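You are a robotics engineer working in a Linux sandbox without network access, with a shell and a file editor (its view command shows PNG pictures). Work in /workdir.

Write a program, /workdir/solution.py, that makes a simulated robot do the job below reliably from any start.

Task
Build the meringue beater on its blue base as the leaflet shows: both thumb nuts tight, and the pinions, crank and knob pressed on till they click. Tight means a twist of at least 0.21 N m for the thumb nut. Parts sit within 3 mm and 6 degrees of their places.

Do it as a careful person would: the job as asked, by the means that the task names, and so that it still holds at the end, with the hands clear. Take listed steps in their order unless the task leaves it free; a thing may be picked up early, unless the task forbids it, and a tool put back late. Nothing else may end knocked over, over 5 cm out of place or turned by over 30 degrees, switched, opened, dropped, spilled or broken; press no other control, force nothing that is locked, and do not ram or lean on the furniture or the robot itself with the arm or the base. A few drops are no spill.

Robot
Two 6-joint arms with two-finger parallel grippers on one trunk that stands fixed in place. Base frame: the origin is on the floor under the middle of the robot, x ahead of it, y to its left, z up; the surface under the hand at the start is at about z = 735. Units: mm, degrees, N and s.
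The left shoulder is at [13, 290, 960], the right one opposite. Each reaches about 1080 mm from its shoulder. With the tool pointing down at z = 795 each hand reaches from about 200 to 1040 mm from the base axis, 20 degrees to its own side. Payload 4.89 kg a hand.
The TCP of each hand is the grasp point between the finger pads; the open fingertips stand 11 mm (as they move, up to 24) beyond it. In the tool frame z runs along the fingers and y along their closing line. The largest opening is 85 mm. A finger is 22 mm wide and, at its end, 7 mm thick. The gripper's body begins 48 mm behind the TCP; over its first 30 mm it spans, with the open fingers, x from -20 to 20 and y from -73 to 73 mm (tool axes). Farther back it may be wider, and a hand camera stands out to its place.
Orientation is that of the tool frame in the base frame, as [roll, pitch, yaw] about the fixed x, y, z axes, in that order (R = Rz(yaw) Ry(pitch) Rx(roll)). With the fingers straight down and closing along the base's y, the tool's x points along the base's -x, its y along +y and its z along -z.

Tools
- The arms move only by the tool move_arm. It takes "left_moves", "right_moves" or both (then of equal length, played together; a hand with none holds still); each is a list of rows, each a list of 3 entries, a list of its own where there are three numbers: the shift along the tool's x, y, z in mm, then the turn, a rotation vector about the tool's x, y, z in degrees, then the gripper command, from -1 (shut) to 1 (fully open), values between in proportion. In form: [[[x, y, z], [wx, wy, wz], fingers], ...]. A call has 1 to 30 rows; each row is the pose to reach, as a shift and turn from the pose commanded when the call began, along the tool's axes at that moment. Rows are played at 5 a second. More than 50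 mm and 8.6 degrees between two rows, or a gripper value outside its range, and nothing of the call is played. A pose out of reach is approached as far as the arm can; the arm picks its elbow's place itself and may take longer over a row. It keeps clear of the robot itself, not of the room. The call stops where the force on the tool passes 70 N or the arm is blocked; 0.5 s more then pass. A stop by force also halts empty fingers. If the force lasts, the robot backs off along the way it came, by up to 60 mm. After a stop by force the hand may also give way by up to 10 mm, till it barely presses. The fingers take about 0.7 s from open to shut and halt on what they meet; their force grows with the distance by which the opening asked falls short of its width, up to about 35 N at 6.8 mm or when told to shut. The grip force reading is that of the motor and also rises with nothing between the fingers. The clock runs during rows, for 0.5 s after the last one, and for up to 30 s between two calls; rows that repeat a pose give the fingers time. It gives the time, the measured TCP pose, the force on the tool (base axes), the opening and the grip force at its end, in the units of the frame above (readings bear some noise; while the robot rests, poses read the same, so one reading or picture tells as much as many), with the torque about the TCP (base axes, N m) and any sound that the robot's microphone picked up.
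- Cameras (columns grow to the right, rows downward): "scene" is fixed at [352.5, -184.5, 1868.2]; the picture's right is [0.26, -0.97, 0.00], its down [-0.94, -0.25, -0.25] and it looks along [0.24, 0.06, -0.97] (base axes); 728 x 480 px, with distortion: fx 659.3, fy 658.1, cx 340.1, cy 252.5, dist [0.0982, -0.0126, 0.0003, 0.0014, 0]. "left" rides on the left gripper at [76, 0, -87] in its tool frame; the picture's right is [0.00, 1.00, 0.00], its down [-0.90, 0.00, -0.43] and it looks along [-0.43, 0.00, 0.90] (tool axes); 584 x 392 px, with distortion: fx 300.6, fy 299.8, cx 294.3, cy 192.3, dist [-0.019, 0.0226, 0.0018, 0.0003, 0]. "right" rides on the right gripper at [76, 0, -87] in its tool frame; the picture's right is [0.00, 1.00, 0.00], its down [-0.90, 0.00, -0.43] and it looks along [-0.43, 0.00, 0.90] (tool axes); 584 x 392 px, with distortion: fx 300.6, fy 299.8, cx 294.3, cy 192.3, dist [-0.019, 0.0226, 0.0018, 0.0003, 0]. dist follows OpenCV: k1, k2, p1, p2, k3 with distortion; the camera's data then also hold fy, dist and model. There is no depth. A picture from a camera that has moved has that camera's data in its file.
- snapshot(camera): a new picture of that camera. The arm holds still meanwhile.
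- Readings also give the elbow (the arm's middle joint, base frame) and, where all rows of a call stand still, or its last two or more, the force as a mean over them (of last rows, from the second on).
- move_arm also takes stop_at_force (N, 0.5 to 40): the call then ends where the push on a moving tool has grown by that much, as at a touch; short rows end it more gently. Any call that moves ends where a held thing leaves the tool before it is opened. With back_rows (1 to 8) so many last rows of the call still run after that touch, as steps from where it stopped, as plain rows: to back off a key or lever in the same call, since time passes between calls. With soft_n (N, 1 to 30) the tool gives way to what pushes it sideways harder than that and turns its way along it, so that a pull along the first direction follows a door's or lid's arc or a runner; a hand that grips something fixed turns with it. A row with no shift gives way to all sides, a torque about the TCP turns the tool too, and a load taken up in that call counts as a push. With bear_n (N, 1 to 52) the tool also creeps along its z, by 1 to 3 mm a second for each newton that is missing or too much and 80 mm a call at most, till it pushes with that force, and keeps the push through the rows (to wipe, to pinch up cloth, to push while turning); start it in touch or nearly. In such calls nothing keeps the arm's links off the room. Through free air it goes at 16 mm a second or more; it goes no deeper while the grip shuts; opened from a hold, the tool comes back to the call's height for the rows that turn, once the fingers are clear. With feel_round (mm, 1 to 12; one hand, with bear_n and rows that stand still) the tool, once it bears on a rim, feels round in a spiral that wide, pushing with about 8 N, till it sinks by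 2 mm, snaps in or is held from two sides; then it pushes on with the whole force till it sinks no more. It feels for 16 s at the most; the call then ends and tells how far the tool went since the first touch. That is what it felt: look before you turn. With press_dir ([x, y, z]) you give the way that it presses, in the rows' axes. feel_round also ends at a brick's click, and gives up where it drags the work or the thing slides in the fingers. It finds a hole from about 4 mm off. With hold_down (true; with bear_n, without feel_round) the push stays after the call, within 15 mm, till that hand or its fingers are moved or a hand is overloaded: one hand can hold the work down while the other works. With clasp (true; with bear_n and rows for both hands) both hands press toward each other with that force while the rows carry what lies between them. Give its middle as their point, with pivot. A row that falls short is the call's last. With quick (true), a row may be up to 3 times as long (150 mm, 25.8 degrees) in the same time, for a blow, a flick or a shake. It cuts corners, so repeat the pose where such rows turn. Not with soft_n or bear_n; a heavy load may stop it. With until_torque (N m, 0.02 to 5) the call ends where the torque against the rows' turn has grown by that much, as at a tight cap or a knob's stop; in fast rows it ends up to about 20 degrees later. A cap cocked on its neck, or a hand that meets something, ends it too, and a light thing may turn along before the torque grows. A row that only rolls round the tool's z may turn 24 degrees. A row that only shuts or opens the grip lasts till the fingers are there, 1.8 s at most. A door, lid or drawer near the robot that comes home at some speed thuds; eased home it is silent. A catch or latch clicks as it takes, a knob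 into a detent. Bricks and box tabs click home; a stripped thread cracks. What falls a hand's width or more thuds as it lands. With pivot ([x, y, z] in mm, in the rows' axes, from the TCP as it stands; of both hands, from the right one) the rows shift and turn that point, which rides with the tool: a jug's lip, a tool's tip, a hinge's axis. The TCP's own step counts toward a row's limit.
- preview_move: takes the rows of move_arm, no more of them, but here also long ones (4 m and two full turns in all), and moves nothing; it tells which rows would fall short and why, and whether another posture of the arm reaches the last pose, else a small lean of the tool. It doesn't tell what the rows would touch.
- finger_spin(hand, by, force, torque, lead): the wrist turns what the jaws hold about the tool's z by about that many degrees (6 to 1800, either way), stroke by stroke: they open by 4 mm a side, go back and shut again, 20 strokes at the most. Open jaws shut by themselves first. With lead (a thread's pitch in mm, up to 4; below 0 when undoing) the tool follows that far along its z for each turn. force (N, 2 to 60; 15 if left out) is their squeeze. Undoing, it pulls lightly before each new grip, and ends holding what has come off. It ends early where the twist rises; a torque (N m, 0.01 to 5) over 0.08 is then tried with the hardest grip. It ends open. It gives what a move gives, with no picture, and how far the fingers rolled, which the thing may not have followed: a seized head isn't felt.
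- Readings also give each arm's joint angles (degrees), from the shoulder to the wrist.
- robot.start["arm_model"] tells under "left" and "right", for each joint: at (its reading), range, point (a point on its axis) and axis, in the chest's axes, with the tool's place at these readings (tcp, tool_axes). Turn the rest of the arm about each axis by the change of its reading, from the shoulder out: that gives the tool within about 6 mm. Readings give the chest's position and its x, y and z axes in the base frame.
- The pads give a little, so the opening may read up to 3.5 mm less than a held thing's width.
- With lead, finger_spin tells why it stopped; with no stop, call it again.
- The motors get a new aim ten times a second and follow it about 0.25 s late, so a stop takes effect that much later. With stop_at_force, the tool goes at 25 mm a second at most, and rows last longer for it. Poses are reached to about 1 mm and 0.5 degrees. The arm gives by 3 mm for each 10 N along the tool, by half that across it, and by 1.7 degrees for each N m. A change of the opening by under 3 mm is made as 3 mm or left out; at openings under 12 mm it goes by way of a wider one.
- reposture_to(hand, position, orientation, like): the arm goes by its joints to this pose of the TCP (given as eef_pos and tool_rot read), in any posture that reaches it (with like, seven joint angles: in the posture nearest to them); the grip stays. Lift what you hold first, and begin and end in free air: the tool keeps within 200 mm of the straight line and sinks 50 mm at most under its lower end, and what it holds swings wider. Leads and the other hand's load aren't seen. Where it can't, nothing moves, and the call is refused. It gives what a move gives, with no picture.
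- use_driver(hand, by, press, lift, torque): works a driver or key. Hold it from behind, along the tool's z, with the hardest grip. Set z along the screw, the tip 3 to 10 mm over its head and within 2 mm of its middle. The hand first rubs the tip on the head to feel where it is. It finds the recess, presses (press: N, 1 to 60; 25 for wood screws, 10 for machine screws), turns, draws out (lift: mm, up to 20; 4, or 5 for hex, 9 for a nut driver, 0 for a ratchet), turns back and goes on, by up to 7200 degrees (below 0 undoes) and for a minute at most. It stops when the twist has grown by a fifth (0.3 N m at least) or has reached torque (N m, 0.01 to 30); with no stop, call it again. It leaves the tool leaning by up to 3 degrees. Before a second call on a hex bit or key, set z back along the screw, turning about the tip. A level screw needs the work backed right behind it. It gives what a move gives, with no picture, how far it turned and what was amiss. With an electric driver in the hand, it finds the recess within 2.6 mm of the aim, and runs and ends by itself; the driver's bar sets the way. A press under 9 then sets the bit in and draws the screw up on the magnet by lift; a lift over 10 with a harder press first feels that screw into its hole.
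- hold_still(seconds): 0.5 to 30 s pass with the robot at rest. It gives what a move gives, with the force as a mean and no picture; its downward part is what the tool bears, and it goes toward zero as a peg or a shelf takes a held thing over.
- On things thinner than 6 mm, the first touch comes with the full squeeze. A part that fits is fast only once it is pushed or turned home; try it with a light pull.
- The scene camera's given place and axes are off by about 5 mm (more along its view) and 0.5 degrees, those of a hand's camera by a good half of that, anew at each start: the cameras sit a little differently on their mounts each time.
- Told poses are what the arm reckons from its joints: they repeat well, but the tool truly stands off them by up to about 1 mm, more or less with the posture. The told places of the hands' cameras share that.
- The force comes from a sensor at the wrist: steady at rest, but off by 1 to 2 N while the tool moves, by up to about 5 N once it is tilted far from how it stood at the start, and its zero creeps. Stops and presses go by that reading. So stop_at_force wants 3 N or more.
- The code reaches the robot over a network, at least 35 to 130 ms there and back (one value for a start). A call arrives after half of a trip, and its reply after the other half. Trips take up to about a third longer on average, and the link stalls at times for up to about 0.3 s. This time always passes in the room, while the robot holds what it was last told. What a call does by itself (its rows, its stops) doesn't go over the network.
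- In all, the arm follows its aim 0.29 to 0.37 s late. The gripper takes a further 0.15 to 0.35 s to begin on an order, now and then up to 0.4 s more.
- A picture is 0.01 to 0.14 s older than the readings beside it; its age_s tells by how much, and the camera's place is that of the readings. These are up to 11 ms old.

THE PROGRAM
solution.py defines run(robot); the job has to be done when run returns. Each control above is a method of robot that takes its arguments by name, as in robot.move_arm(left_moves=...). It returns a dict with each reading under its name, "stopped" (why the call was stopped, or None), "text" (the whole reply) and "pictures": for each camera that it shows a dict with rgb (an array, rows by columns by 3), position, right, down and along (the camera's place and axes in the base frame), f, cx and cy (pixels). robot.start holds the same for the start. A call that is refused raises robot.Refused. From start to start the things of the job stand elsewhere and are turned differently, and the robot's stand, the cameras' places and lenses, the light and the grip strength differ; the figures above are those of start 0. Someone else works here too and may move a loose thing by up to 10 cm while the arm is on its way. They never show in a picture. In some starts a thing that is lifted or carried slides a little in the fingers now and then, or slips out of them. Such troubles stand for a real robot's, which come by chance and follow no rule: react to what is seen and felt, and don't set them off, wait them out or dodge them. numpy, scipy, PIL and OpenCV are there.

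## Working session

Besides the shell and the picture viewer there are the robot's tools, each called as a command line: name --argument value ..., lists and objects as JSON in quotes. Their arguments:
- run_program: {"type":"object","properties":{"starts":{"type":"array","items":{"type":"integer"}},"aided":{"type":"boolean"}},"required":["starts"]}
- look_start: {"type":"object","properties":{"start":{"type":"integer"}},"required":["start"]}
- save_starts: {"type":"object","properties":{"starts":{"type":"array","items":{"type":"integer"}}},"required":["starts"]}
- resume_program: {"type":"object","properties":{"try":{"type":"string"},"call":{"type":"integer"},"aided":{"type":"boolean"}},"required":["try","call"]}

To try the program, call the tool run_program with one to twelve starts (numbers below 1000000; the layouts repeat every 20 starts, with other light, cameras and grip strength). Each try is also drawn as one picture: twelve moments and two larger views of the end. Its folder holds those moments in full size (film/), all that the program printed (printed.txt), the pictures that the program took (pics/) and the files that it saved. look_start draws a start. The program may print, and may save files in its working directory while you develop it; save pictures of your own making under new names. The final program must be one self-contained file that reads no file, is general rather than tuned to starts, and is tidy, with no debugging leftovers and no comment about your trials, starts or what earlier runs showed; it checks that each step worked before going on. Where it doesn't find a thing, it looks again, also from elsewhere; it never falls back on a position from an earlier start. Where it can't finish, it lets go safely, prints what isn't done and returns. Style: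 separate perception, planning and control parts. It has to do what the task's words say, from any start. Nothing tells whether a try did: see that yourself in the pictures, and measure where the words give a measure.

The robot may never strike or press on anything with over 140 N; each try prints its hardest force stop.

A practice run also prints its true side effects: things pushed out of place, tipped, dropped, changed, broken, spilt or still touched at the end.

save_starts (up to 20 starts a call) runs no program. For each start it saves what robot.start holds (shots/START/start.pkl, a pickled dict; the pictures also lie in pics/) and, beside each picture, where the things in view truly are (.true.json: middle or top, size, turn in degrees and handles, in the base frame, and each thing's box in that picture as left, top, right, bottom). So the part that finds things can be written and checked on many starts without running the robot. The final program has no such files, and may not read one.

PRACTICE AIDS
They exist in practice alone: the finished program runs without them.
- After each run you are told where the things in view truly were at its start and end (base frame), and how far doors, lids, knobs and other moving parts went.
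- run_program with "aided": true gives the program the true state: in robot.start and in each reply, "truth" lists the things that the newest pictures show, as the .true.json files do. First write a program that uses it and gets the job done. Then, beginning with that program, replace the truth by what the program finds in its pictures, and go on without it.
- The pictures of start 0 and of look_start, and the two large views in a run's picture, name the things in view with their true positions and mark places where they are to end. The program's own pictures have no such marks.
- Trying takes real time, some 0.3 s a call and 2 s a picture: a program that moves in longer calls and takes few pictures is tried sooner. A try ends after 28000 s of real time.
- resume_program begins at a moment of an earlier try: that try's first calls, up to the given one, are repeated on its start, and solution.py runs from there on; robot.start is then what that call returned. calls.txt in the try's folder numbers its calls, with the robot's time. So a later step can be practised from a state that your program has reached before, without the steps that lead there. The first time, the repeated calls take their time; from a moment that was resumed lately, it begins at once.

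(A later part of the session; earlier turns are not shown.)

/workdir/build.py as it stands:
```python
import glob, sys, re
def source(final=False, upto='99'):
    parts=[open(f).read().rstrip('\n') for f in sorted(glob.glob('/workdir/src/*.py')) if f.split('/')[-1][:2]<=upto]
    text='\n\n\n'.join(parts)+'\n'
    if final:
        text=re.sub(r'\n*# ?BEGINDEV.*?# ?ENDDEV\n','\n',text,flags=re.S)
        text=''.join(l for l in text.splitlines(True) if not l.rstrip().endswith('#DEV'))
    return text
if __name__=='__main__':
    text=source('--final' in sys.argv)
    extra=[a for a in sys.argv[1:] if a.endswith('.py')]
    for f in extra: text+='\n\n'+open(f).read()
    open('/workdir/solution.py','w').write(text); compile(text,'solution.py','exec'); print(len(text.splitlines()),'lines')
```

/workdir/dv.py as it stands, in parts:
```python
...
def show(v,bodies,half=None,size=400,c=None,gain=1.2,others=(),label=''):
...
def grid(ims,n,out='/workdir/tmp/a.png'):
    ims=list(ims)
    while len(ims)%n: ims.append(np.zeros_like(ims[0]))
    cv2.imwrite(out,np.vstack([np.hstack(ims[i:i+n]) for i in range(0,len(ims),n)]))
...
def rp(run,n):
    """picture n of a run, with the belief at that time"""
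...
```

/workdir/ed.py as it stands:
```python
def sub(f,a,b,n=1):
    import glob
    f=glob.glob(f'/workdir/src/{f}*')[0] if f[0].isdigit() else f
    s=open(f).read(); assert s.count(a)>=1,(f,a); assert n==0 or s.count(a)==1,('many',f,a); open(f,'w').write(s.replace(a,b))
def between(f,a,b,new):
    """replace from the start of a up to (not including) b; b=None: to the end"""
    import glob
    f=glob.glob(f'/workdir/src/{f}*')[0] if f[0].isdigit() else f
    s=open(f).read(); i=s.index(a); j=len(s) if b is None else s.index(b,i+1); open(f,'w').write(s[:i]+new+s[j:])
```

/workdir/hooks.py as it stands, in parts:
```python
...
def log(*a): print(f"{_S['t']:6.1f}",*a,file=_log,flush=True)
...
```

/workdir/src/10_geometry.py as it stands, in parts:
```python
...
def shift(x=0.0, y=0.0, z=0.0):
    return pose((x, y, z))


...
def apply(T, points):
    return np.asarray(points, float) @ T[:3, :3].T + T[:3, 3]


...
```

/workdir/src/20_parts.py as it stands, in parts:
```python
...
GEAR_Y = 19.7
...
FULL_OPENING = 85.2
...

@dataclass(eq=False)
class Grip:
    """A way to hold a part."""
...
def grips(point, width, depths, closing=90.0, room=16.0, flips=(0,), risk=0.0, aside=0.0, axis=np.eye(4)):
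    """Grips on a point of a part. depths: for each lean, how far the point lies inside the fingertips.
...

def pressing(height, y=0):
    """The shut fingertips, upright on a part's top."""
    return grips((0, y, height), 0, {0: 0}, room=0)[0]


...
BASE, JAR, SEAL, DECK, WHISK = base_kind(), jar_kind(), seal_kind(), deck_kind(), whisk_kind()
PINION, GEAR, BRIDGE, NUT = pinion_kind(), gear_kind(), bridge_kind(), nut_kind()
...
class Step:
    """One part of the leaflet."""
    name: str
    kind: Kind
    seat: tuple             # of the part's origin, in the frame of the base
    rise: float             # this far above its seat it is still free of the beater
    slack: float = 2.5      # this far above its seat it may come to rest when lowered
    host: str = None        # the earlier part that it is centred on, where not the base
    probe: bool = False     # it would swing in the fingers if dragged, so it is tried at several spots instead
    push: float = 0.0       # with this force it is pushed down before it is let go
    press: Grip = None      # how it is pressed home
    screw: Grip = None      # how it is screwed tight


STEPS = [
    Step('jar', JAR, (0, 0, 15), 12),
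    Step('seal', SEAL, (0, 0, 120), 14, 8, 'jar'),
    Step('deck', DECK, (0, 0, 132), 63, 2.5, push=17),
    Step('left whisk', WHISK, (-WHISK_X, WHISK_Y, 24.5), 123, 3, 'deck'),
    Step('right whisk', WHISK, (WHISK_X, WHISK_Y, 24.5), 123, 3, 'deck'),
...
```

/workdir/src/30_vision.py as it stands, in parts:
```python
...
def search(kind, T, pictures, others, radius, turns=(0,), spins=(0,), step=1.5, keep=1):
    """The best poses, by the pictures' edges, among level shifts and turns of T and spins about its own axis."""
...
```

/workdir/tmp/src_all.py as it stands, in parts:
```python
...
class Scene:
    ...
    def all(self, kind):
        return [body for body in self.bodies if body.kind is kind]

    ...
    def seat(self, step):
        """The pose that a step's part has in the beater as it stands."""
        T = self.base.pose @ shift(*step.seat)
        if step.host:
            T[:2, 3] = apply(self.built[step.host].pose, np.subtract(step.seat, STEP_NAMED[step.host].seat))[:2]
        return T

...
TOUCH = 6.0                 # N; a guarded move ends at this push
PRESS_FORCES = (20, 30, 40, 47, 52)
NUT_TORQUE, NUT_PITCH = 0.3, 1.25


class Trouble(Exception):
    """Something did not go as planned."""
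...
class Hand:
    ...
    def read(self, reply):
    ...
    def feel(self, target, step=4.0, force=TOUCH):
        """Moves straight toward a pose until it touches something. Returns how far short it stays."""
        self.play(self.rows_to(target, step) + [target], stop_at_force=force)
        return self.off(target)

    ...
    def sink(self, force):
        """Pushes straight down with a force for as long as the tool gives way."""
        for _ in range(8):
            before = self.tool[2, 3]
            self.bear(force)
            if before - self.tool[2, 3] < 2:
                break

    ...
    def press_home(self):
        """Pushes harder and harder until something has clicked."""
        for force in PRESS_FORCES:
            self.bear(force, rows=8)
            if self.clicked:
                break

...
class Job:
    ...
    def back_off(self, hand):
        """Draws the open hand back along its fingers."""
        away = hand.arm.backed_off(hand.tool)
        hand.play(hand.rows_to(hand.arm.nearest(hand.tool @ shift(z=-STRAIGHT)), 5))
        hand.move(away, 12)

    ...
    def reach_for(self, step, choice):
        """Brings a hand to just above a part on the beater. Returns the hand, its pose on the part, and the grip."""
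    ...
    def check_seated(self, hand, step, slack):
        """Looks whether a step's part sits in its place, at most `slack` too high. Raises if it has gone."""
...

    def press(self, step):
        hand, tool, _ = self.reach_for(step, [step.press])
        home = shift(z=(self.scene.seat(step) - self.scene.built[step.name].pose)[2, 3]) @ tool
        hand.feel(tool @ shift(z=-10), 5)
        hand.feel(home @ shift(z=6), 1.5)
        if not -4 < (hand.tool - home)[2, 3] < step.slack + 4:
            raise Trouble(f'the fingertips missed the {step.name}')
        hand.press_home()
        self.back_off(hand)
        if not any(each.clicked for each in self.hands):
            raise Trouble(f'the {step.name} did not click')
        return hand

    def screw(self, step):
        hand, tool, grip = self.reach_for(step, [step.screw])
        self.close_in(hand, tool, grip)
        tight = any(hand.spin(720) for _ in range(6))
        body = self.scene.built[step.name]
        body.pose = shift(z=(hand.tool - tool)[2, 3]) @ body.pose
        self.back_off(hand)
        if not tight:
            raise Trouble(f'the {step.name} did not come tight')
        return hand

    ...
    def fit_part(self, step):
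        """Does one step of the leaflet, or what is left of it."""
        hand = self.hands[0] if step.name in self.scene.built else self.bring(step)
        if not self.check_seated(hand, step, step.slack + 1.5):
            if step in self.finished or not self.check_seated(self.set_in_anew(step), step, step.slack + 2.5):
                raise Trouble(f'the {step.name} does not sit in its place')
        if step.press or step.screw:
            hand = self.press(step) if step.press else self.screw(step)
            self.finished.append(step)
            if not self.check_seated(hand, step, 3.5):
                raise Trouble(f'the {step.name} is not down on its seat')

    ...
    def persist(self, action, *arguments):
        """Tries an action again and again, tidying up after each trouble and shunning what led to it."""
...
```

```bash
cd /workdir && for s in 223 230; do grep -n "deck does not go in" -A22 runs/030_start$s/log.txt | grep -E "took|let go|seated|bear|touch" | cut -c1-150; done; echo; echo "deck let-go heights / seal state"; for f in runs/02[4-9]_*/log.txt runs/030_*/log.txt; do python3 - $f <<'E'
import sys,re
L=open(sys.argv[1]).read().split('\n'); out=[]
try:
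    s=[l for l in L if 'seated seal' in l][-1]; out.append(re.search(r'\[.*?\] tilt \S+',s)[0])
    i=[k for k,l in enumerate(L) if 'seated deck' in l][0]
    t=[l for l in L[:i] if 'took deck' in l][-1]; g=[l for l in L[:i] if 'let go' in l][-1]
    f=lambda l:(float(re.search(r'\[(.*?)\]',l)[1].split()[2]),float(re.search(r'load \[(.*?)\]',l)[1].split()[2]))
    out.append(f'took {f(t)} go {f(g)} rise {f(g)[0]-f(t)[0]:.1f} fr {sum("feel_round" in l for l in L[:i])}'); out.append(re.search(r'\[.*?\] tilt \S+',L[i])[0]+L[i].split('col')[1][5:])
    print(sys.argv[1][5:17],*out)
except Exception as e: pass
E
done | cut -c1-170
```

```text
82- 343.8    touch short 3.4 r [ 820.4 -407.2  759.4] w14.3 F[-0.1  0.4 -1.8] load [ 820.3 -419.9    0.5] h179.9 t0.4
83- 343.8   let go r [ 820.4 -407.2  759.4] w14.3 F[-0.1  0.4 -1.8] load [ 820.3 -419.9    0.5] h179.9 t0.4
89- 384.3   took deck lean 0 r [ 821.1 -407.2  759.7] w14.3 F[-0.1  0.   0.2] load [ 820.6 -419.3   -1.1] h-180.0 t0.1
92- 407.4    touch short 7.2 r [668.  -57.6 895.4] w14.3 F[-0.5 -0.2  0.4] load [680.1 -57.2 134.6] h-88.1 t0.1
93- 409.4    bear 10 {} r [668.1 -57.7 895.2] w14.3 F[ 2.8 -1.4  8.3] load [680.1 -57.3 134.4] h-88.1 t0.2 
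94- 411.3    bear 17 {} r [668.2 -57.7 895. ] w14.3 F[ 1.2 -1.9 17.1] load [680.2 -57.3 134.1] h-88.1 t0.3 
95- 428.3    bear 10 {'feel_round': 3} r [667.4 -60.6 894.5] w14.3 F[ 8.2 18.6  3.5] load [680.8 -59.6 134.3] h-89.1 t3.3 chest axes: [[1.0, 0.0, -0.0
96- 430.3    bear 17 {} r [667.6 -60.5 894.3] w14.3 F[ 5.7 17.  15.4] load [681.  -59.5 134.2] h-89.1 t3.4 
97- 433.0    touch short 47.9 r [666.3 -62.1 906.7] w14.9 F[ 1.7  2.5 -0.2] load [679.5 -61.2 146.4] h-89.0 t2.8
99- 444.5    touch short 9.8 r [666.9 -60.4 898.1] w14.3 F[-0.5 -0.9  0. ] load [679.2 -60.2 137.4] h-88.9 t0.3
100- 446.5    bear 10 {} r [667.4 -60.5 895.3] w14.3 F[-0.2 -2.4  6.7] load [680.  -60.3 134.7] h-88.9 t1.1 
101- 448.4    bear 10 {} r [667.5 -60.3 894.3] w14.3 F[-1.3 -3.2  9.1] load [680.1 -60.1 133.7] h-88.9 t1.1 
102- 450.4    bear 17 {} r [667.5 -60.4 894. ] w14.3 F[-2.8 -4.  16.2] load [680.1 -60.2 133.4] h-88.9 t1.1 
75- 313.9    touch short 2.2 r [388.5   0.3 760. ] w14.3 F[-0.1  0.5 -2.1] load [400.1   0.3  -0.9] h-90.2 t0.3
76- 313.9   let go r [388.5   0.3 760. ] w14.3 F[-0.1  0.5 -2.1] load [400.1   0.3  -0.9] h-90.2 t0.3
82- 356.1   took deck lean 0 l [388.5   0.1 760.7] w14.3 F[-0.3  0.7  0.6] load [400.4   0.2   0. ] h-90.3 t0.1
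85- 374.4    touch short 9.2 l [638.1 -60.6 897.8] w14.3 F[-1.1  0.1 -0.8] load [650.1 -61.  137.3] h-91.2 t0.5
86- 376.4    bear 10 {} l [638.2 -60.8 897.2] w14.3 F[-0.1  1.1  9. ] load [650.3 -61.  136.7] h-91.2 t0.6 
87- 378.3    bear 17 {} l [638.3 -60.7 896.8] w14.3 F[-1.8  2.5 16. ] load [650.3 -60.9 136.3] h-91.2 t0.5 
88- 395.2    bear 10 {'feel_round': 3} l [637.3 -59.5 895.5] w15.1 F[-3.5  8.3  6.3] load [648.9 -59.2 134.8] h-89.9 t0.9 chest axes: [[1.0, 0.0, 0.00
89- 397.1    bear 17 {} l [637.4 -59.6 895.3] w15.1 F[-4.9  9.3 15.6] load [648.9 -59.2 134.6] h-89.7 t1.0 
94- 412.2    touch short 8.7 l [636.2 -60.3 896. ] w14.3 F[0.4 0.6 0.2] load [647.5 -60.3 136.8] h-89.6 t0.1
95- 414.1    bear 10 {} l [636.1 -60.4 895.7] w14.3 F[-1.3  2.1  8.7] load [647.4 -60.4 136.4] h-89.6 t0.2 

deck let-go heights / seal state
024_start200 [-0.1  0.3  4.3] tilt 2.5 took (760.9, -0.3) go (892.8, 131.8) rise 131.9 fr 0 [0.1 0.6 0.6] tilt 0.2 | true z 884 tilt 0
024_start201 [ 0.2 -0.3  2.6] tilt 1.5 took (760.9, -0.3) go (892.4, 131.2) rise 131.5 fr 0 [ 0.6 -0.1  0.1] tilt 0.3 | true z 884 tilt 1
024_start203 [0.5 0.2 5.2] tilt 1.8 took (760.3, -0.4) go (893.0, 132.8) rise 132.7 fr 1 [0.3 0.2 1.1] tilt 1.3 | true z 885 tilt 2
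024_start204 [0.8 0.  2.2] tilt 2.4 took (760.0, -0.1) go (891.8, 131.7) rise 131.8 fr 0 [0.5 0.2 0. ] tilt 0.2 | true z 884 tilt 0
024_start208 [ 0.7 -0.7  3.1] tilt 2.9 took (760.3, -0.5) go (892.2, 132.0) rise 131.9 fr 0 [-0.1 -0.   0.4] tilt 0.2 | true z 884 tilt 1
024_start211 [-0.8 -0.8  6. ] tilt 1.3 took (760.8, -0.3) go (892.7, 131.7) rise 131.9 fr 0 [ 0.5 -0.   0.6] tilt 0.2 | true z 884 tilt 1
024_start212 [0.1 0.  6.1] tilt 1.6 took (761.1, -0.2) go (892.9, 131.7) rise 131.8 fr 0 [-0.2  0.1  0.5] tilt 0.3 | true z 884 tilt 0
024_start215 [0.5 0.2 4.8] tilt 1.3 took (760.5, -0.5) go (894.1, 133.2) rise 133.6 fr 0 [0.3 0.2 1.8] tilt 0.7 | true z 886 tilt 1
024_start216 [ 0.1 -0.1  6.4] tilt 0.5 took (760.7, -0.2) go (892.6, 131.8) rise 131.9 fr 1 [-0.4  0.2  0.3] tilt 0.2 | true z 884 tilt 0
024_start217 [ 0.4 -0.6  2.9] tilt 2.3 took (761.2, 0.2) go (893.1, 132.3) rise 131.9 fr 0 [0.7 0.1 0.2] tilt 0.1 | true z 884 tilt 0
024_start218 [-0.  -0.3  5.8] tilt 1.2 took (760.5, 0.1) go (892.1, 131.7) rise 131.6 fr 0 [-0.   0.6  0.7] tilt 0.6 | true z 884 tilt 1
024_start219 [0.4 0.3 6.3] tilt 2.2 took (760.8, -0.5) go (892.7, 131.6) rise 131.9 fr 0 [ 0.4  0.1 -0. ] tilt 0.1 | true z 884 tilt 0
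028_start202 [ 0.6 -0.5  6.2] tilt 1.0 took (759.7, -0.5) go (891.9, 132.1) rise 132.2 fr 0 [-0.2  0.8 -0.1] tilt 0.5 | true z 884 tilt 0
028_start205 [0.1 0.4 3.5] tilt 0.9 took (760.7, -0.0) go (892.7, 132.0) rise 132.0 fr 0 [ 0.5  0.3 -0.1] tilt 0.2 | true z 884 tilt 0
028_start207 [ 0.1 -0.3  4.5] tilt 1.8 took (761.4, 0.0) go (893.2, 131.9) rise 131.8 fr 0 [-0.  -0.1 -0.1] tilt 0.3 | true z 884 tilt 0
028_start209 [ 0.4 -0.   5.5] tilt 1.7 took (761.2, 0.3) go (893.1, 132.5) rise 131.9 fr 0 [0.3 0.3 0.6] tilt 0.2 | true z 884 tilt 0
028_start210 [ 0.2 -0.   6.4] tilt 1.3 took (761.3, 0.3) go (893.3, 132.4) rise 132.0 fr 1 [-0.3 -0.5  0.3] tilt 0.2 | true z 884 tilt 0
028_start211 [ 0.6 -0.1  6.5] tilt 1.9 took (760.5, -0.1) go (892.5, 132.1) rise 132.0 fr 0 [-0.   0.4  0.7] tilt 0.0 | true z 884 tilt 0
028_start214 [ 0.6 -0.   5.5] tilt 2.0 took (759.9, -0.4) go (891.8, 131.6) rise 131.9 fr 0 [0.2 0.2 0. ] tilt 0.4 | true z 884 tilt 0
028_start215 [-0.1 -0.2  5.8] tilt 1.2 took (760.0, -0.4) go (891.7, 131.5) rise 131.7 fr 0 [0.6 0.3 0.2] tilt 0.4 | true z 884 tilt 0
029_start211 [ 0.7 -0.4  6.1] tilt 0.3 took (761.4, -0.1) go (893.1, 131.8) rise 131.7 fr 0 [0.1 0.5 0.5] tilt 0.1 | true z 884 tilt 0
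029_start213 [-0.1 -0.8  5.1] tilt 2.1 took (760.9, -0.1) go (892.8, 131.8) rise 131.9 fr 0 [ 0.2  0.6 -0.3] tilt 0.7 | true z 884 tilt 0
030_start220 [-0.2 -0.   5.6] tilt 1.7 took (761.0, -0.1) go (893.1, 132.2) rise 132.1 fr 0 [0.3 0.3 0. ] tilt 0.0 
030_start221 [ 0.3 -0.3  4.6] tilt 1.2 took (760.9, -0.2) go (892.8, 131.7) rise 131.9 fr 0 [ 0.7  0.1 -0.2] tilt 0.2 
030_start222 [ 0.6 -0.2  6. ] tilt 1.3 took (760.0, -0.2) go (891.8, 131.8) rise 131.8 fr 0 [-0.1  0.2  0.1] tilt 0.2 
030_start223 [0.7 0.4 4.1] tilt 3.1 took (759.7, -1.1) go (894.0, 133.4) rise 134.3 fr 4 [ 0.3 -0.1  3.5] tilt 2.2 
030_start224 [0.1 0.7 1.4] tilt 2.7 took (760.7, -0.3) go (895.5, 131.6) rise 134.8 fr 1 [ 0.3 -0.1  0.2] tilt 1.0 
030_start225 [-0.6 -0.6  2. ] tilt 2.0 took (761.2, 0.3) go (893.0, 132.3) rise 131.8 fr 0 [0.1 0.3 0.7] tilt 0.5 
030_start226 [ 0.4 -0.1  5.1] tilt 1.8 took (761.5, 0.5) go (895.9, 132.4) rise 134.4 fr 0 [-0.5  0.3  0.3] tilt 1.2 
030_start227 [ 0.1 -0.2  6. ] tilt 1.3 took (761.2, 0.2) go (893.3, 132.4) rise 132.1 fr 0 [1.  0.8 0.4] tilt 0.5 
030_start228 [-0.2 -0.7  5.1] tilt 2.1 took (761.1, -0.2) go (893.0, 131.9) rise 131.9 fr 0 [ 0.3 -0.3  0.5] tilt 0.3 
030_start229 [0.2 0.1 4.9] tilt 3.2 took (760.0, -0.6) go (891.9, 131.4) rise 131.9 fr 0 [-0.1  0.6 -0. ] tilt 0.1 
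030_start230 [ 0.  -0.7  5.6] tilt 2.4 took (760.7, 0.0) go (893.2, 134.5) rise 132.5 fr 5 [ 1.2 -0.5  1.9] tilt 1.0 
030_start233 [-0.2 -0.4  5.2] tilt 1.9 took (759.5, -0.8) go (892.6, 128.2) rise 133.1 fr 0 [ 0.3 -0.1 -0.2] tilt 0.7 
```

```bash
cd /workdir && grep -n "left pinion is not down" -B16 -A12 runs/030_start226/log.txt | cut -c1-160; grep -c ARMPRESS runs/030*/log.txt | grep -v ":0"; python3 - <<'E'
from dv import *
ims=[]
for run,n in (('030_start225',96),('030_start225',109),('030_start225',97),('030_start225',110)):
    v=rp(run,n); b=v.scene.all(BRIDGE)[0]
    for x,y in ((0,GEAR_Y),(82,0)):
        ims.append(show(v,[],22,280,c=apply(b.pose,(x,y,6))))
grid(ims,4)
E
```

```text
107- 563.1    shut 20.7
108- 563.1   took pinion lean 0 l [637.  294.6 761. ] w20.7 F[-0.6  0.   0.4] load [637.4 294.    0.6] h31.8 t0.1
109- 572.9    p55 seat True [ 0.8 -0.2 -0.9] base [768.7 -47.9  -1. ] h-144.5 t0.0 host [-22.  -11.9  24.7] h90.1 t0.3
110- 576.0    p56 seat True [-0.2  0.3  0.4] base [768.6 -47.6  -0.6] h-144.5 t0.0 host [-21.7 -12.3  24.7] h90.1 t0.0
111- 580.8    touch short 5.7 l [778.9 -25.4 910.4] w20.7 F[-0.7 -0.5  1.3] load [779.5 -25.5 149.2] h65.6 t0.4
112- 580.8   let go l [778.9 -25.4 910.4] w20.7 F[-0.7 -0.5  1.3] load [779.5 -25.5 149.2] h65.6 t0.4
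113- 586.1   p57 seated left pinion True [ 0.5 -0.1  2.9] tilt 0.8 yaw -148.9 sup 0.31 col 0.61 
114- 586.1 PRESS left pinion
115- 591.7    OFF [-2.1 -1.5 -1.6] [ 312.1  451.5 1081.6] 19 time: 591.7|left_eef_pos: [312.1, 451.5, 1081.6]|left_tool_rot: [-179.9, 0.1, 179.8]|left_ft_force:
116- 603.0    p58 seat True [ 1.  -0.4 -0.2] base [769.6 -48.   -0.8] h-144.9 t0.0 host [-21.7 -12.3  24.7] h90.1 t0.0
117- 609.5    touch short 8.2 r [780.6 -25.6 924.5] w0.0 F[-0.1  0.2  0.8]
118- 611.8    bear 20 {'rows': 8} r [780.5 -25.5 924.3] w0.0 F[-2.9 -1.3 19.5] 
119- 614.2    HEARD snap
120- 614.2    bear 30 {'rows': 8} r [780.3 -25.6 923.3] w0.0 F[-6.  -0.6 28.9] 
121- 617.8   p59 seated left pinion True [-0.5 -0.6  3.7] tilt 0.9 yaw -148.8 sup 0.35 col 0.71 
122- 631.4   p61 seated left pinion True [-0.4  0.8  3.8] tilt 0.7 yaw -148.8 sup 0.26 col 0.54 
123: 631.4 TROUBLE the left pinion is not down on its seat
124- 631.4 recover
125- 631.4   p62 seated left pinion False [-0.4  0.8  3.8] tilt 0.7 yaw -148.8 sup 0.00 col 0.00 
126- 638.9    OFF [ 0.9 -0.2  3.7] [ 309.1 -449.8 1076.3] 19 time: 638.9|left_eef_pos: [310.0, 449.3, 1080.1]|left_tool_rot: [179.8, -0.2, 179.8]|left_ft_force:
127- 654.0   p64 seated left pinion True [ 0.1 -0.   1.7] tilt 0.5 yaw -148.8 sup 0.33 col 0.56 
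128- 654.0 PRESS left pinion
129- 672.0    p65 seat True [ 1.5 -0.3  0.1] base [770.  -48.   -0.7] h-144.9 t0.0 host [-21.7 -12.3  24.7] h90.1 t0.0
130- 678.5    touch short 6.9 r [780.8 -25.7 923.2] w0.0 F[0.1 0.2 0.3]
131- 680.9    bear 20 {'rows': 8} r [780.7 -25.6 923.1] w0.0 F[-3.3 -1.6 21. ] 
132- 684.6   p66 seated left pinion True [-1.1 -0.7  3.4] tilt 0.6 yaw -148.8 sup 0.35 col 0.70 
133- 684.6 CARRY pinion R lean 0 cost 7 from [584.4 -94.4] to seat
134- 707.2    p68 detect pinion 1.24/0.37@584,-95t0 0.05/0.05@491,-93t0 0.02/0.02@653,-92t0
135- 716.3    p69 refit [ 0.  -0.2  0.5] [ 0.  -0.   0.4] [583.5 -94.3   0.6] h25.6 t0.0
```

View /workdir/tmp/a.png

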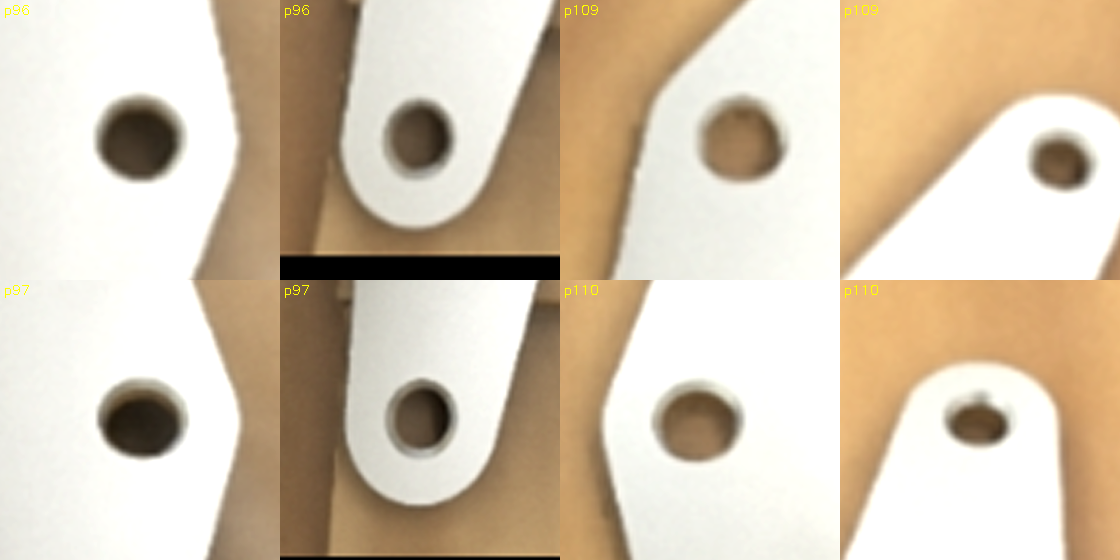

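```bash
cd /workdir && for f in runs/030_*/log.txt runs/028_start20[2579]/log.txt; do python3 - $f <<'E'
import sys,re
L=open(sys.argv[1]).read().split('\n')
for k in ('seal','deck'):
    i=[n for n,l in enumerate(L) if 'seated '+k in l][0]; j=[n for n,l in enumerate(L[:i]) if 'took '+k in l][-1]
    out=[]
    for l in L[j:i]:
        m=re.search(r'(touch|bear \d+|let go).* F\[(.*?)\] load \[(.*?)\]',l)
        if m: out.append(f"{m[1]}{'*' if 'feel_round' in l else ''}:{m[3].split()[2]}")
    print(sys.argv[1][14:17],k,' '.join(out[:9]),end=' | ')
print()
E
done | cut -c1-220; python3 - <<'E'
from dv import *
ims=[]
for run in ('030_start230','030_start223','030_start222','030_start224'):
    L=open(f'runs/{run}/log.txt').read().split('\n'); import re
    n=int(re.search(r'p(\d+)',[l for l in L if 'seated seal' in l][0])[1])
    v=rp(run,n); b=v.scene.all(SEAL)[0]
    ims.append(show(v,[],75,400,c=b.middle))
grid(ims,2)
E
```

```text
220 seal touch:124.2 let go:124.2 | 220 deck touch:135.7 bear 10:135.6 bear 17:132.2 bear 17:132.2 let go:132.2 | 
221 seal touch:122.7 let go:122.7 | 221 deck touch:133.3 bear 17:131.7 let go:131.7 | 
222 seal touch:125.2 let go:125.2 | 222 deck touch:136.1 bear 10:135.1 bear 17:131.7 bear 17:131.8 let go:131.8 | 
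223 seal touch:124. let go:124. | 223 deck touch:134.6 bear 10:134.4 bear 17:134.1 bear 10*:134.3 bear 17:134.2 touch:146.4 touch:137.4 bear 10:134.7 bear 10:133.7 | 
224 seal touch:118.5 let go:118.5 | 224 deck touch:140.7 bear 10:132.1 bear 10:131.7 bear 17:131.6 let go:131.6 | 
225 seal touch:120.9 let go:120.9 | 225 deck touch:133.2 bear 17:132.3 let go:132.3 | 
226 seal touch:127.1 let go:127.1 | 226 deck touch:138.9 bear 10:135.5 bear 10:135.2 bear 17:132.4 bear 17:132.4 let go:132.4 | 
227 seal touch:124.2 let go:124.2 | 227 deck touch:137.1 bear 10:136.4 bear 17:132.8 bear 17:132.4 let go:132.4 | 
228 seal touch:122.3 let go:122.3 | 228 deck touch:135.2 bear 10:132.8 bear 10:132.4 bear 17:131.9 let go:131.9 | 
229 seal touch:124.5 let go:124.5 | 229 deck touch:135. bear 10:133.7 bear 17:131.4 bear 17:131.4 let go:131.4 | 
230 seal touch:129.1 bear 10:126.2 bear 10:126.2 let go:126.2 | 230 deck touch:137.3 bear 10:136.7 bear 17:136.3 bear 10*:134.8 bear 17:134.6 touch:136.8 bear 10:136.4 bear 17:136.3 bear 10*:134.6 | 
233 seal touch:123.9 let go:123.9 | 233 deck touch:170.4 bear 10:160.7 bear 10:150. bear 10:139.1 bear 10:136.3 bear 10:134.8 bear 17:128.3 bear 17:128.2 let go:128.2 | 
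202 seal touch:124.3 let go:124.3 | 202 deck touch:136.1 bear 10:135.1 bear 17:132.1 bear 17:132.1 let go:132.1 | 
205 seal touch:121.3 let go:121.3 | 205 deck touch:158.7 bear 10:138.1 bear 10:132.1 bear 10:132.1 bear 17:132. let go:132. | 
207 seal touch:124.5 let go:124.5 | 207 deck touch:134.4 bear 10:132. bear 10:131.9 bear 17:131.9 let go:131.9 | 
209 seal touch:124.7 let go:124.7 | 209 deck touch:132.7 bear 17:132.5 let go:132.5 | 
```

View /workdir/tmp/a.png

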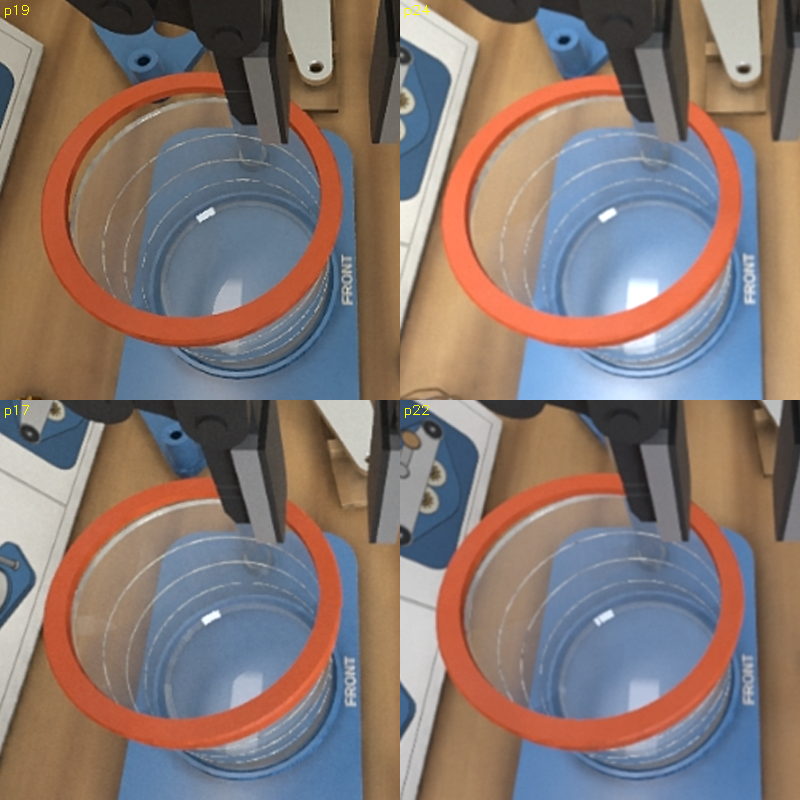

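```bash
cd /workdir && cat > e4.py <<'E'
from ed import *
between('60','''    def press(self, step):''','''    def screw(self, step):''','''    def touch(self, step, grip):
        """Sets the fingertips on a step's part. Returns the hand."""
        hand, tool, _ = self.reach_for(step, [grip])
        home = shift(z=(self.scene.seat(step) - self.scene.built[step.name].pose)[2, 3]) @ tool
        hand.feel(tool @ shift(z=-10), 5)
        hand.feel(home @ shift(z=6), 1.5)
        if not -4 < (hand.tool - home)[2, 3] < step.slack + 4:
            raise Trouble(f'the fingertips missed the {step.name}')
        return hand

    def bed_in(self, step):
        """Pushes a snug part down, harder and from another side each time that it stays high."""
        for force in BEDDING_FORCES:
            hand = self.touch(step, step.bed)
            self.scene.shunned.append(self.goal)
            hand.sink(force)
            self.back_off(hand)
            if self.check_seated(hand, step, 1.5):
                break

    def press(self, step):
        hand = self.touch(step, step.press)
        hand.press_home()
        self.back_off(hand)
        if not any(each.clicked for each in self.hands):
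            raise Trouble(f'the {step.name} did not click')
        return hand

''')
sub('60','''        if step.press or step.screw:
''','''        if step.bed:
            self.bed_in(step)
        if step.press or step.screw:
''')
sub('60','''self.check_seated(hand, step, 3.5)''','''self.check_seated(hand, step, 5.5 if step.press else 3.5)''')
sub('50','''PRESS_FORCES = (20, 30, 40, 47, 52)
''','''PRESS_FORCES = (20, 30, 40, 47, 52)
BEDDING_FORCES = (30, 40, 50)
''')
sub('20','''    press: Grip = None      # how it is pressed home
''','''    bed: Grip = None        # how it is pushed down afterwards, where it fits snugly
    press: Grip = None      # how it is pressed till it clicks
''')
sub('20','''Step('seal', SEAL, (0, 0, 120), 14, 8, 'jar'),''','''Step('seal', SEAL, (0, 0, 120), 14, 8, 'jar', bed=pressing(12, opening=FULL_OPENING)),''')
between('20','''def pressing(height, y=0):''','''@dataclass(eq=False)
class Rest''','''def pressing(height, y=0, opening=0):
    """The fingertips, upright on a part's top."""
    return grips((0, y, height), opening, {0: 0}, room=0)[0]


''')
E
python3 e4.py; cat > short.py <<'E'
def _build(j):
    j.persist(j.take_stock); j.persist(j.bring_within_reach)
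    for step in STEPS[:3]: j.persist(j.fit_part, step); j.done.append(step)
Job.build=_build
E
echo "_wrap(Job,'bed_in',before=lambda j,s: log('BED',s.name))" >> hooks.py; python3 build.py hooks.py short.py && python3 -c "import solution"
```

```text
2672 lines
```

run_program --starts '[223,230,222,231]' --aided true

```text
start 223: the program ran to its end; ended at 262 s after 115 calls; force stops 0; side effects: none; picture: runs/031_start223/film.png
truly, at the start (base frame, mm): beater base middle [679.0, -57.0, 829.0], turned -90.0 degrees; beater jar middle [547.0, 397.0, 791.0], turned 25.0 degrees; jar seal middle [693.0, 143.0, 741.0], turned -105.0 degrees; gear deck middle [739.0, -307.0, 752.0], turned -95.0 degrees; beater whisk middle [771.0, 184.0, 805.0], turned -127.0 degrees; beater whisk middle [785.0, 18.0, 805.0], turned 3.0 degrees; red drive gear middle [451.0, -176.0, 763.0], turned 151.0 degrees; gear bridge middle [631.0, -290.0, 754.0], turned -90.0 degrees; brass pinion middle [451.0, -100.0, 743.0], turned 104.0 degrees; brass pinion middle [498.0, 190.0, 743.0], turned -110.0 degrees; thumb nut middle [555.0, -359.0, 743.0], turned 159.0 degrees; thumb nut middle [543.0, -20.0, 743.0], turned 30.0 degrees; beater crank middle [453.0, -278.0, 744.0], turned 41.0 degrees; wooden crank knob middle [328.0, 49.0, 746.0], turned 116.0 degrees; bridge rest middle [625.0, -290.0, 743.0], turned -90.0 degrees; gear block middle [537.0, -225.0, 744.0], turned -90.0 degrees
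truly, at the end (base frame, mm): beater base middle [679.0, -57.0, 829.0], turned -90.0 degrees; beater jar middle [679.0, -56.0, 806.0], turned -34.0 degrees; jar seal middle [678.0, -56.0, 860.0], turned -131.0 degrees; gear deck middle [679.0, -57.0, 884.0], turned -90.0 degrees; beater whisk middle [771.0, 184.0, 805.0], turned -127.0 degrees; beater whisk middle [785.0, 18.0, 805.0], turned 3.0 degrees; red drive gear middle [451.0, -176.0, 763.0], turned 151.0 degrees; gear bridge middle [631.0, -290.0, 754.0], turned -90.0 degrees; brass pinion middle [451.0, -100.0, 743.0], turned 104.0 degrees; brass pinion middle [498.0, 190.0, 743.0], turned -110.0 degrees; thumb nut middle [555.0, -359.0, 743.0], turned 159.0 degrees; thumb nut middle [543.0, -20.0, 743.0], turned 30.0 degrees; beater crank middle [453.0, -278.0, 744.0], turned 41.0 degrees; wooden crank knob middle [328.0, 49.0, 746.0], turned 116.0 degrees
Not done: left whisk, right whisk, left pinion, right pinion, drive gear, bridge, left thumb nut, right thumb nut, crank, knob.
sim 262s cpu 49s pics 30

start 230: the program ran to its end; ended at 243 s after 105 calls; force stops 0; side effects: none; picture: runs/031_start230/film.png
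truly, at the start (base frame, mm): beater base middle [654.0, -58.0, 829.0], turned -91.0 degrees; beater jar middle [575.0, 158.0, 791.0], turned -88.0 degrees; jar seal middle [745.0, 157.0, 741.0], turned -97.0 degrees; gear deck middle [738.0, -290.0, 752.0], turned -86.0 degrees; beater whisk middle [763.0, 336.0, 805.0], turned -19.0 degrees; beater whisk middle [817.0, 218.0, 805.0], turned 123.0 degrees; red drive gear middle [429.0, -380.0, 763.0], turned -58.0 degrees; gear bridge middle [623.0, -293.0, 754.0], turned -90.0 degrees; brass pinion middle [771.0, 18.0, 743.0], turned -7.0 degrees; brass pinion middle [551.0, -9.0, 743.0], turned -47.0 degrees; thumb nut middle [416.0, 202.0, 743.0], turned -32.0 degrees; thumb nut middle [421.0, -203.0, 743.0], turned 62.0 degrees; beater crank middle [502.0, -339.0, 744.0], turned -85.0 degrees; wooden crank knob middle [532.0, -145.0, 746.0], turned -107.0 degrees; bridge rest middle [618.0, -293.0, 743.0], turned -90.0 degrees; gear block middle [537.0, -225.0, 744.0], turned -90.0 degrees
truly, at the end (base frame, mm): beater base middle [654.0, -58.0, 829.0], turned -91.0 degrees; beater jar middle [655.0, -58.0, 806.0], turned -116.0 degrees; jar seal middle [655.0, -58.0, 860.0], turned -153.0 degrees; gear deck middle [655.0, -58.0, 884.0], turned -91.0 degrees; beater whisk middle [763.0, 336.0, 805.0], turned -19.0 degrees; beater whisk middle [817.0, 218.0, 805.0], turned 123.0 degrees; red drive gear middle [429.0, -380.0, 763.0], turned -58.0 degrees; gear bridge middle [623.0, -293.0, 754.0], turned -90.0 degrees; brass pinion middle [771.0, 18.0, 743.0], turned -7.0 degrees; brass pinion middle [551.0, -9.0, 743.0], turned -47.0 degrees; thumb nut middle [416.0, 202.0, 743.0], turned -32.0 degrees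; thumb nut middle [421.0, -203.0, 743.0], turned 62.0 degrees; beater crank middle [502.0, -339.0, 744.0], turned -85.0 degrees; wooden crank knob middle [532.0, -145.0, 746.0], turned -107.0 degrees
Not done: left whisk, right whisk, left pinion, right pinion, drive gear, bridge, left thumb nut, right thumb nut, crank, knob.
sim 243s cpu 45s pics 30

start 222: the program ran to its end; ended at 242 s after 106 calls; force stops 0; side effects: none; picture: runs/031_start222/film.png
truly, at the start (base frame, mm): beater base middle [823.0, -26.0, 829.0], turned -89.0 degrees; beater jar middle [716.0, 166.0, 791.0], turned -84.0 degrees; jar seal middle [887.0, 164.0, 741.0], turned -93.0 degrees; gear deck middle [890.0, -285.0, 752.0], turned -90.0 degrees; beater whisk middle [923.0, 236.0, 805.0], turned -117.0 degrees; beater whisk middle [733.0, 262.0, 805.0], turned -87.0 degrees; red drive gear middle [607.0, -424.0, 763.0], turned 162.0 degrees; gear bridge middle [774.0, -271.0, 754.0], turned -78.0 degrees; brass pinion middle [555.0, 75.0, 743.0], turned -98.0 degrees; brass pinion middle [710.0, 67.0, 743.0], turned 72.0 degrees; thumb nut middle [616.0, 8.0, 743.0], turned 83.0 degrees; thumb nut middle [694.0, -81.0, 743.0], turned 106.0 degrees; beater crank middle [594.0, -49.0, 744.0], turned -158.0 degrees; wooden crank knob middle [497.0, 185.0, 746.0], turned -154.0 degrees; bridge rest middle [769.0, -272.0, 743.0], turned -78.0 degrees; gear block middle [687.0, -225.0, 744.0], turned -90.0 degrees
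truly, at the end (base frame, mm): beater base middle [823.0, -26.0, 829.0], turned -89.0 degrees; beater jar middle [823.0, -26.0, 806.0], turned -116.0 degrees; jar seal middle [823.0, -26.0, 860.0], turned -175.0 degrees; gear deck middle [823.0, -26.0, 884.0], turned -89.0 degrees; beater whisk middle [923.0, 236.0, 805.0], turned -117.0 degrees; beater whisk middle [733.0, 262.0, 805.0], turned -87.0 degrees; red drive gear middle [607.0, -424.0, 763.0], turned 162.0 degrees; gear bridge middle [774.0, -271.0, 754.0], turned -78.0 degrees; brass pinion middle [555.0, 75.0, 743.0], turned -98.0 degrees; brass pinion middle [710.0, 67.0, 743.0], turned 72.0 degrees; thumb nut middle [616.0, 8.0, 743.0], turned 83.0 degrees; thumb nut middle [694.0, -81.0, 743.0], turned 106.0 degrees; beater crank middle [594.0, -49.0, 744.0], turned -158.0 degrees; wooden crank knob middle [497.0, 185.0, 746.0], turned -154.0 degrees
Not done: left whisk, right whisk, left pinion, right pinion, drive gear, bridge, left thumb nut, right thumb nut, crank, knob.
sim 242s cpu 43s pics 26

start 231: the program ran to its end; ended at 343 s after 145 calls; force stops 0; side effects: none; picture: runs/031_start231/film.png
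truly, at the start (base frame, mm): beater base middle [878.0, -99.0, 829.0], turned -87.0 degrees; beater jar middle [635.0, -132.0, 791.0], turned -174.0 degrees; jar seal middle [942.0, 101.0, 741.0], turned -171.0 degrees; gear deck middle [942.0, -329.0, 752.0], turned -97.0 degrees; beater whisk middle [787.0, 216.0, 753.0], turned 112.0 degrees; beater whisk middle [798.0, 286.0, 805.0], turned -138.0 degrees; red drive gear middle [637.0, -1.0, 763.0], turned -57.0 degrees; gear bridge middle [831.0, -340.0, 754.0], turned -90.0 degrees; brass pinion middle [639.0, 148.0, 743.0], turned 159.0 degrees; brass pinion middle [993.0, -144.0, 743.0], turned -116.0 degrees; thumb nut middle [763.0, 92.0, 743.0], turned -98.0 degrees; thumb nut middle [690.0, 87.0, 743.0], turned 24.0 degrees; beater crank middle [724.0, -364.0, 744.0], turned -45.0 degrees; wooden crank knob middle [843.0, 61.0, 746.0], turned -91.0 degrees; gear block middle [737.0, -275.0, 744.0], turned -90.0 degrees; bridge rest middle [825.0, -340.0, 743.0], turned -90.0 degrees
truly, at the end (base frame, mm): beater base middle [847.0, -104.0, 829.0], turned -88.0 degrees; beater jar middle [846.0, -103.0, 806.0], turned -155.0 degrees; jar seal middle [846.0, -103.0, 860.0], turned 161.0 degrees; gear deck middle [847.0, -103.0, 884.0], turned -88.0 degrees; beater whisk middle [787.0, 216.0, 753.0], turned 112.0 degrees; beater whisk middle [798.0, 286.0, 805.0], turned -138.0 degrees; red drive gear middle [637.0, -1.0, 763.0], turned -57.0 degrees; gear bridge middle [831.0, -340.0, 754.0], turned -90.0 degrees; brass pinion middle [639.0, 148.0, 743.0], turned 159.0 degrees; brass pinion middle [993.0, -144.0, 743.0], turned -116.0 degrees; thumb nut middle [763.0, 92.0, 743.0], turned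 -98.0 degrees; thumb nut middle [690.0, 87.0, 743.0], turned 24.0 degrees; beater crank middle [724.0, -364.0, 744.0], turned -45.0 degrees; wooden crank knob middle [841.0, 61.0, 746.0], turned -139.0 degrees
Not done: left whisk, right whisk, left pinion, right pinion, drive gear, bridge, left thumb nut, right thumb nut, crank, knob.
sim 343s cpu 62s pics 38
```

```bash
cd /workdir && for d in runs/031*; do echo == $d; sed -n '/seated seal/,$p' $d/log.txt | grep -E "seated|bear|touch|HEARD|ARMPRESS" | cut -c1-150; done
```

```text
== runs/031_start222
 158.5   p17 seated seal True [-0.6  0.2  5. ] tilt 2.6 yaw -0.3 sup 0.81 col 0.58 | true z 866 tilt 1
 178.1    touch short 11.2 r [822.5 -25.9 882.9] w85.0 F[0.8 0.2 1.3]
 179.9    bear 30 {} r [823.  -26.  876.5] w86.1 F[-2.7 -2.9 29.2] 
 181.8    bear 30 {} r [823.  -25.9 876.5] w86.1 F[-2.9 -2.8 30.8] 
 185.1   p19 seated seal True [ 0.9 -0.2  0.4] tilt 1.2 yaw -0.1 sup 0.83 col 0.51 | true z 860 tilt 0
 225.6    touch short 3.8 r [811.3 -25.8 892.7] w14.3 F[0.1 0.5 0.4] load [823.4 -25.7 131.7] h-89.2 t0.1
 227.4    bear 17 {} r [811.2 -25.8 892.6] w14.3 F[-3.  -0.6 14.3] load [823.5 -25.7 131.7] h-89.2 t0.4 
 233.0   p25 seated deck True [0.1 0.2 0.1] tilt 0.3 yaw -0.1 sup 0.73 col 0.69 | true z 884 tilt 0
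== runs/031_start223
 165.3   p19 seated seal True [0.4 0.1 6.2] tilt 0.7 yaw 59.7 sup 0.86 col 0.56 | true z 866 tilt 1
 187.0    touch short 10.4 r [678.7 -56.  881.3] w85.3 F[ 0.5 -0.2  1.6]
 189.0    bear 30 {} r [679.3 -55.8 876. ] w85.6 F[-5.2 -3.1 30.3] 
 190.9    bear 30 {} r [679.4 -55.8 876.1] w85.6 F[-4.8 -2.9 29.9] 
 194.6   p21 seated seal True [ 0.7 -0.4  2.1] tilt 2.6 yaw 60.1 sup 0.64 col 0.67 | true z 860 tilt 0
 202.2   p23 seated seal True [ 0.8 -0.8 -0.3] tilt 0.3 yaw 59.6 sup 0.90 col 0.53 | true z 860 tilt 0
 247.2    touch short 4.0 r [666.7 -57.1 892. ] w14.3 F[0.  0.  1.1] load [678.7 -57.2 131.3] h-90.3 t0.0
 249.3    bear 17 {} r [666.6 -57.1 892. ] w14.3 F[-3.2 -1.5 15. ] load [678.7 -57.2 131.4] h-90.3 t0.3 
 255.6   p29 seated deck True [-0.2 -0.1 -0.2] tilt 0.5 yaw 0.0 sup 0.74 col 0.63 | true z 884 tilt 0
== runs/031_start230
 154.6   p19 seated seal True [-0.1  0.2  3.2] tilt 0.9 yaw 29.6 sup 0.77 col 0.60 | true z 865 tilt 4
 171.7    touch short 10.3 r [654.9 -57.1 882.2] w85.3 F[-0.3  0.6  0.4]
 173.6    bear 30 {} r [655.4 -56.8 876.6] w85.6 F[-4.2 -2.8 30.4] 
 175.5    bear 30 {} r [655.5 -56.8 876.6] w85.6 F[-4.  -2.  29.9] 
 178.9   p21 seated seal True [-0.5 -1.3  2. ] tilt 2.3 yaw 29.6 sup 0.75 col 0.54 | true z 860 tilt 0
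 185.6   p23 seated seal True [-0.2 -1.   0.2] tilt 0.8 yaw 29.4 sup 0.89 col 0.47 | true z 860 tilt 0
 227.0    touch short 3.9 r [642.8 -57.6 892.9] w14.3 F[ 0.6 -0.3  0.2] load [654.8 -57.8 131.6] h-90.7 t0.2
 228.9    bear 17 {} r [642.7 -57.6 892.8] w14.3 F[-3.1 -1.8 16.8] load [654.9 -57.8 131.5] h-90.7 t0.4 
 234.7   p29 seated deck True [ 0.5  0.2 -0.2] tilt 0.0 yaw 0.0 sup 0.71 col 0.68 | true z 884 tilt 0
== runs/031_start231
 258.8   p27 seated seal True [-0.5 -0.3  6.6] tilt 0.2 yaw 59.8 sup 0.82 col 0.58 | true z 866 tilt 1
 276.8    touch short 9.9 r [ 845.7 -101.9  882.2] w85.3 F[0.  0.4 1.2]
 278.7    bear 30 {} r [ 845.6 -101.5  877.5] w85.6 F[-2.7 -0.3 30.1] 
 280.6    bear 30 {} r [ 845.6 -101.5  877.5] w85.6 F[-2.9 -0.5 30.1] 
 283.9   p29 seated seal True [-0.2 -0.9  2.7] tilt 2.5 yaw 59.2 sup 0.72 col 0.56 | true z 860 tilt 0
 290.0   p31 seated seal True [ 0.3 -0.6 -0.6] tilt 0.1 yaw 58.6 sup 0.87 col 0.61 | true z 860 tilt 0
 329.2    touch short 4.1 r [ 835.7 -103.2  893. ] w14.3 F[-0.6 -0.3  0.8] load [ 847.2 -102.8  132.3] h-87.8 t0.5
 331.1    bear 17 {} r [ 835.6 -103.2  892.9] w14.3 F[-3.  -1.3 14.4] load [ 847.2 -102.8  132.2] h-87.8 t0.3 
 336.7   p37 seated deck True [0.2 0.6 0.4] tilt 0.3 yaw 0.0 sup 0.74 col 0.62 | true z 884 tilt 0
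```

```bash
cd /workdir; python3 build.py --final && cat > lint.py <<'E'
import ast,re,collections
s=open('solution.py').read(); t=ast.parse(s)
for i,l in enumerate(s.split('\n'),1):
    if len(l)>120: print('long',i,len(l),l.strip()[:60])
    if l.rstrip()!=l: print('trail',i)
    if re.search(r'#DEV|TODO|debug|pickle|open\(|\bstart \d|\brun \d|trial|earlier run',l): print('word',i,l.strip()[:90])
words=collections.Counter(re.findall(r'[A-Za-z_]\w*',re.sub(r'""".*?"""|#[^\n]*','',s,flags=re.S)))
names=set()
for n in ast.walk(t):
    if isinstance(n,(ast.FunctionDef,ast.ClassDef)): names.add(n.name)
    if isinstance(n,ast.Name) and isinstance(n.ctx,ast.Store): names.add(n.id)
    if isinstance(n,ast.Attribute) and isinstance(n.ctx,ast.Store): names.add(n.attr)
    if isinstance(n,ast.alias): names.add(n.asname or n.name)
print('unused',[n for n in names if words[n]<2])
for f in ast.walk(t):
    if isinstance(f,ast.FunctionDef):
        used={n.id for n in ast.walk(f) if isinstance(n,ast.Name) and isinstance(n.ctx,ast.Load)}
        st={n.id for n in ast.walk(f) if isinstance(n,ast.Name) and isinstance(n.ctx,ast.Store)}|{a.arg for a in f.args.args}
        x=st-used-{'_','self'}
        if x: print('local',f.name,x)
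E
python3 lint.py
```

```text
2592 lines
long 300 121 return [replace(self, held=shift(x) @ self.held, opening=sel
long 1108 121 """Distinct poses, the best first, in which a thing's skin s
long 1128 122 if all(norm((T - other)[:3, 3]) > shape.size / 4 or np.abs((
unused ['__call__']
```

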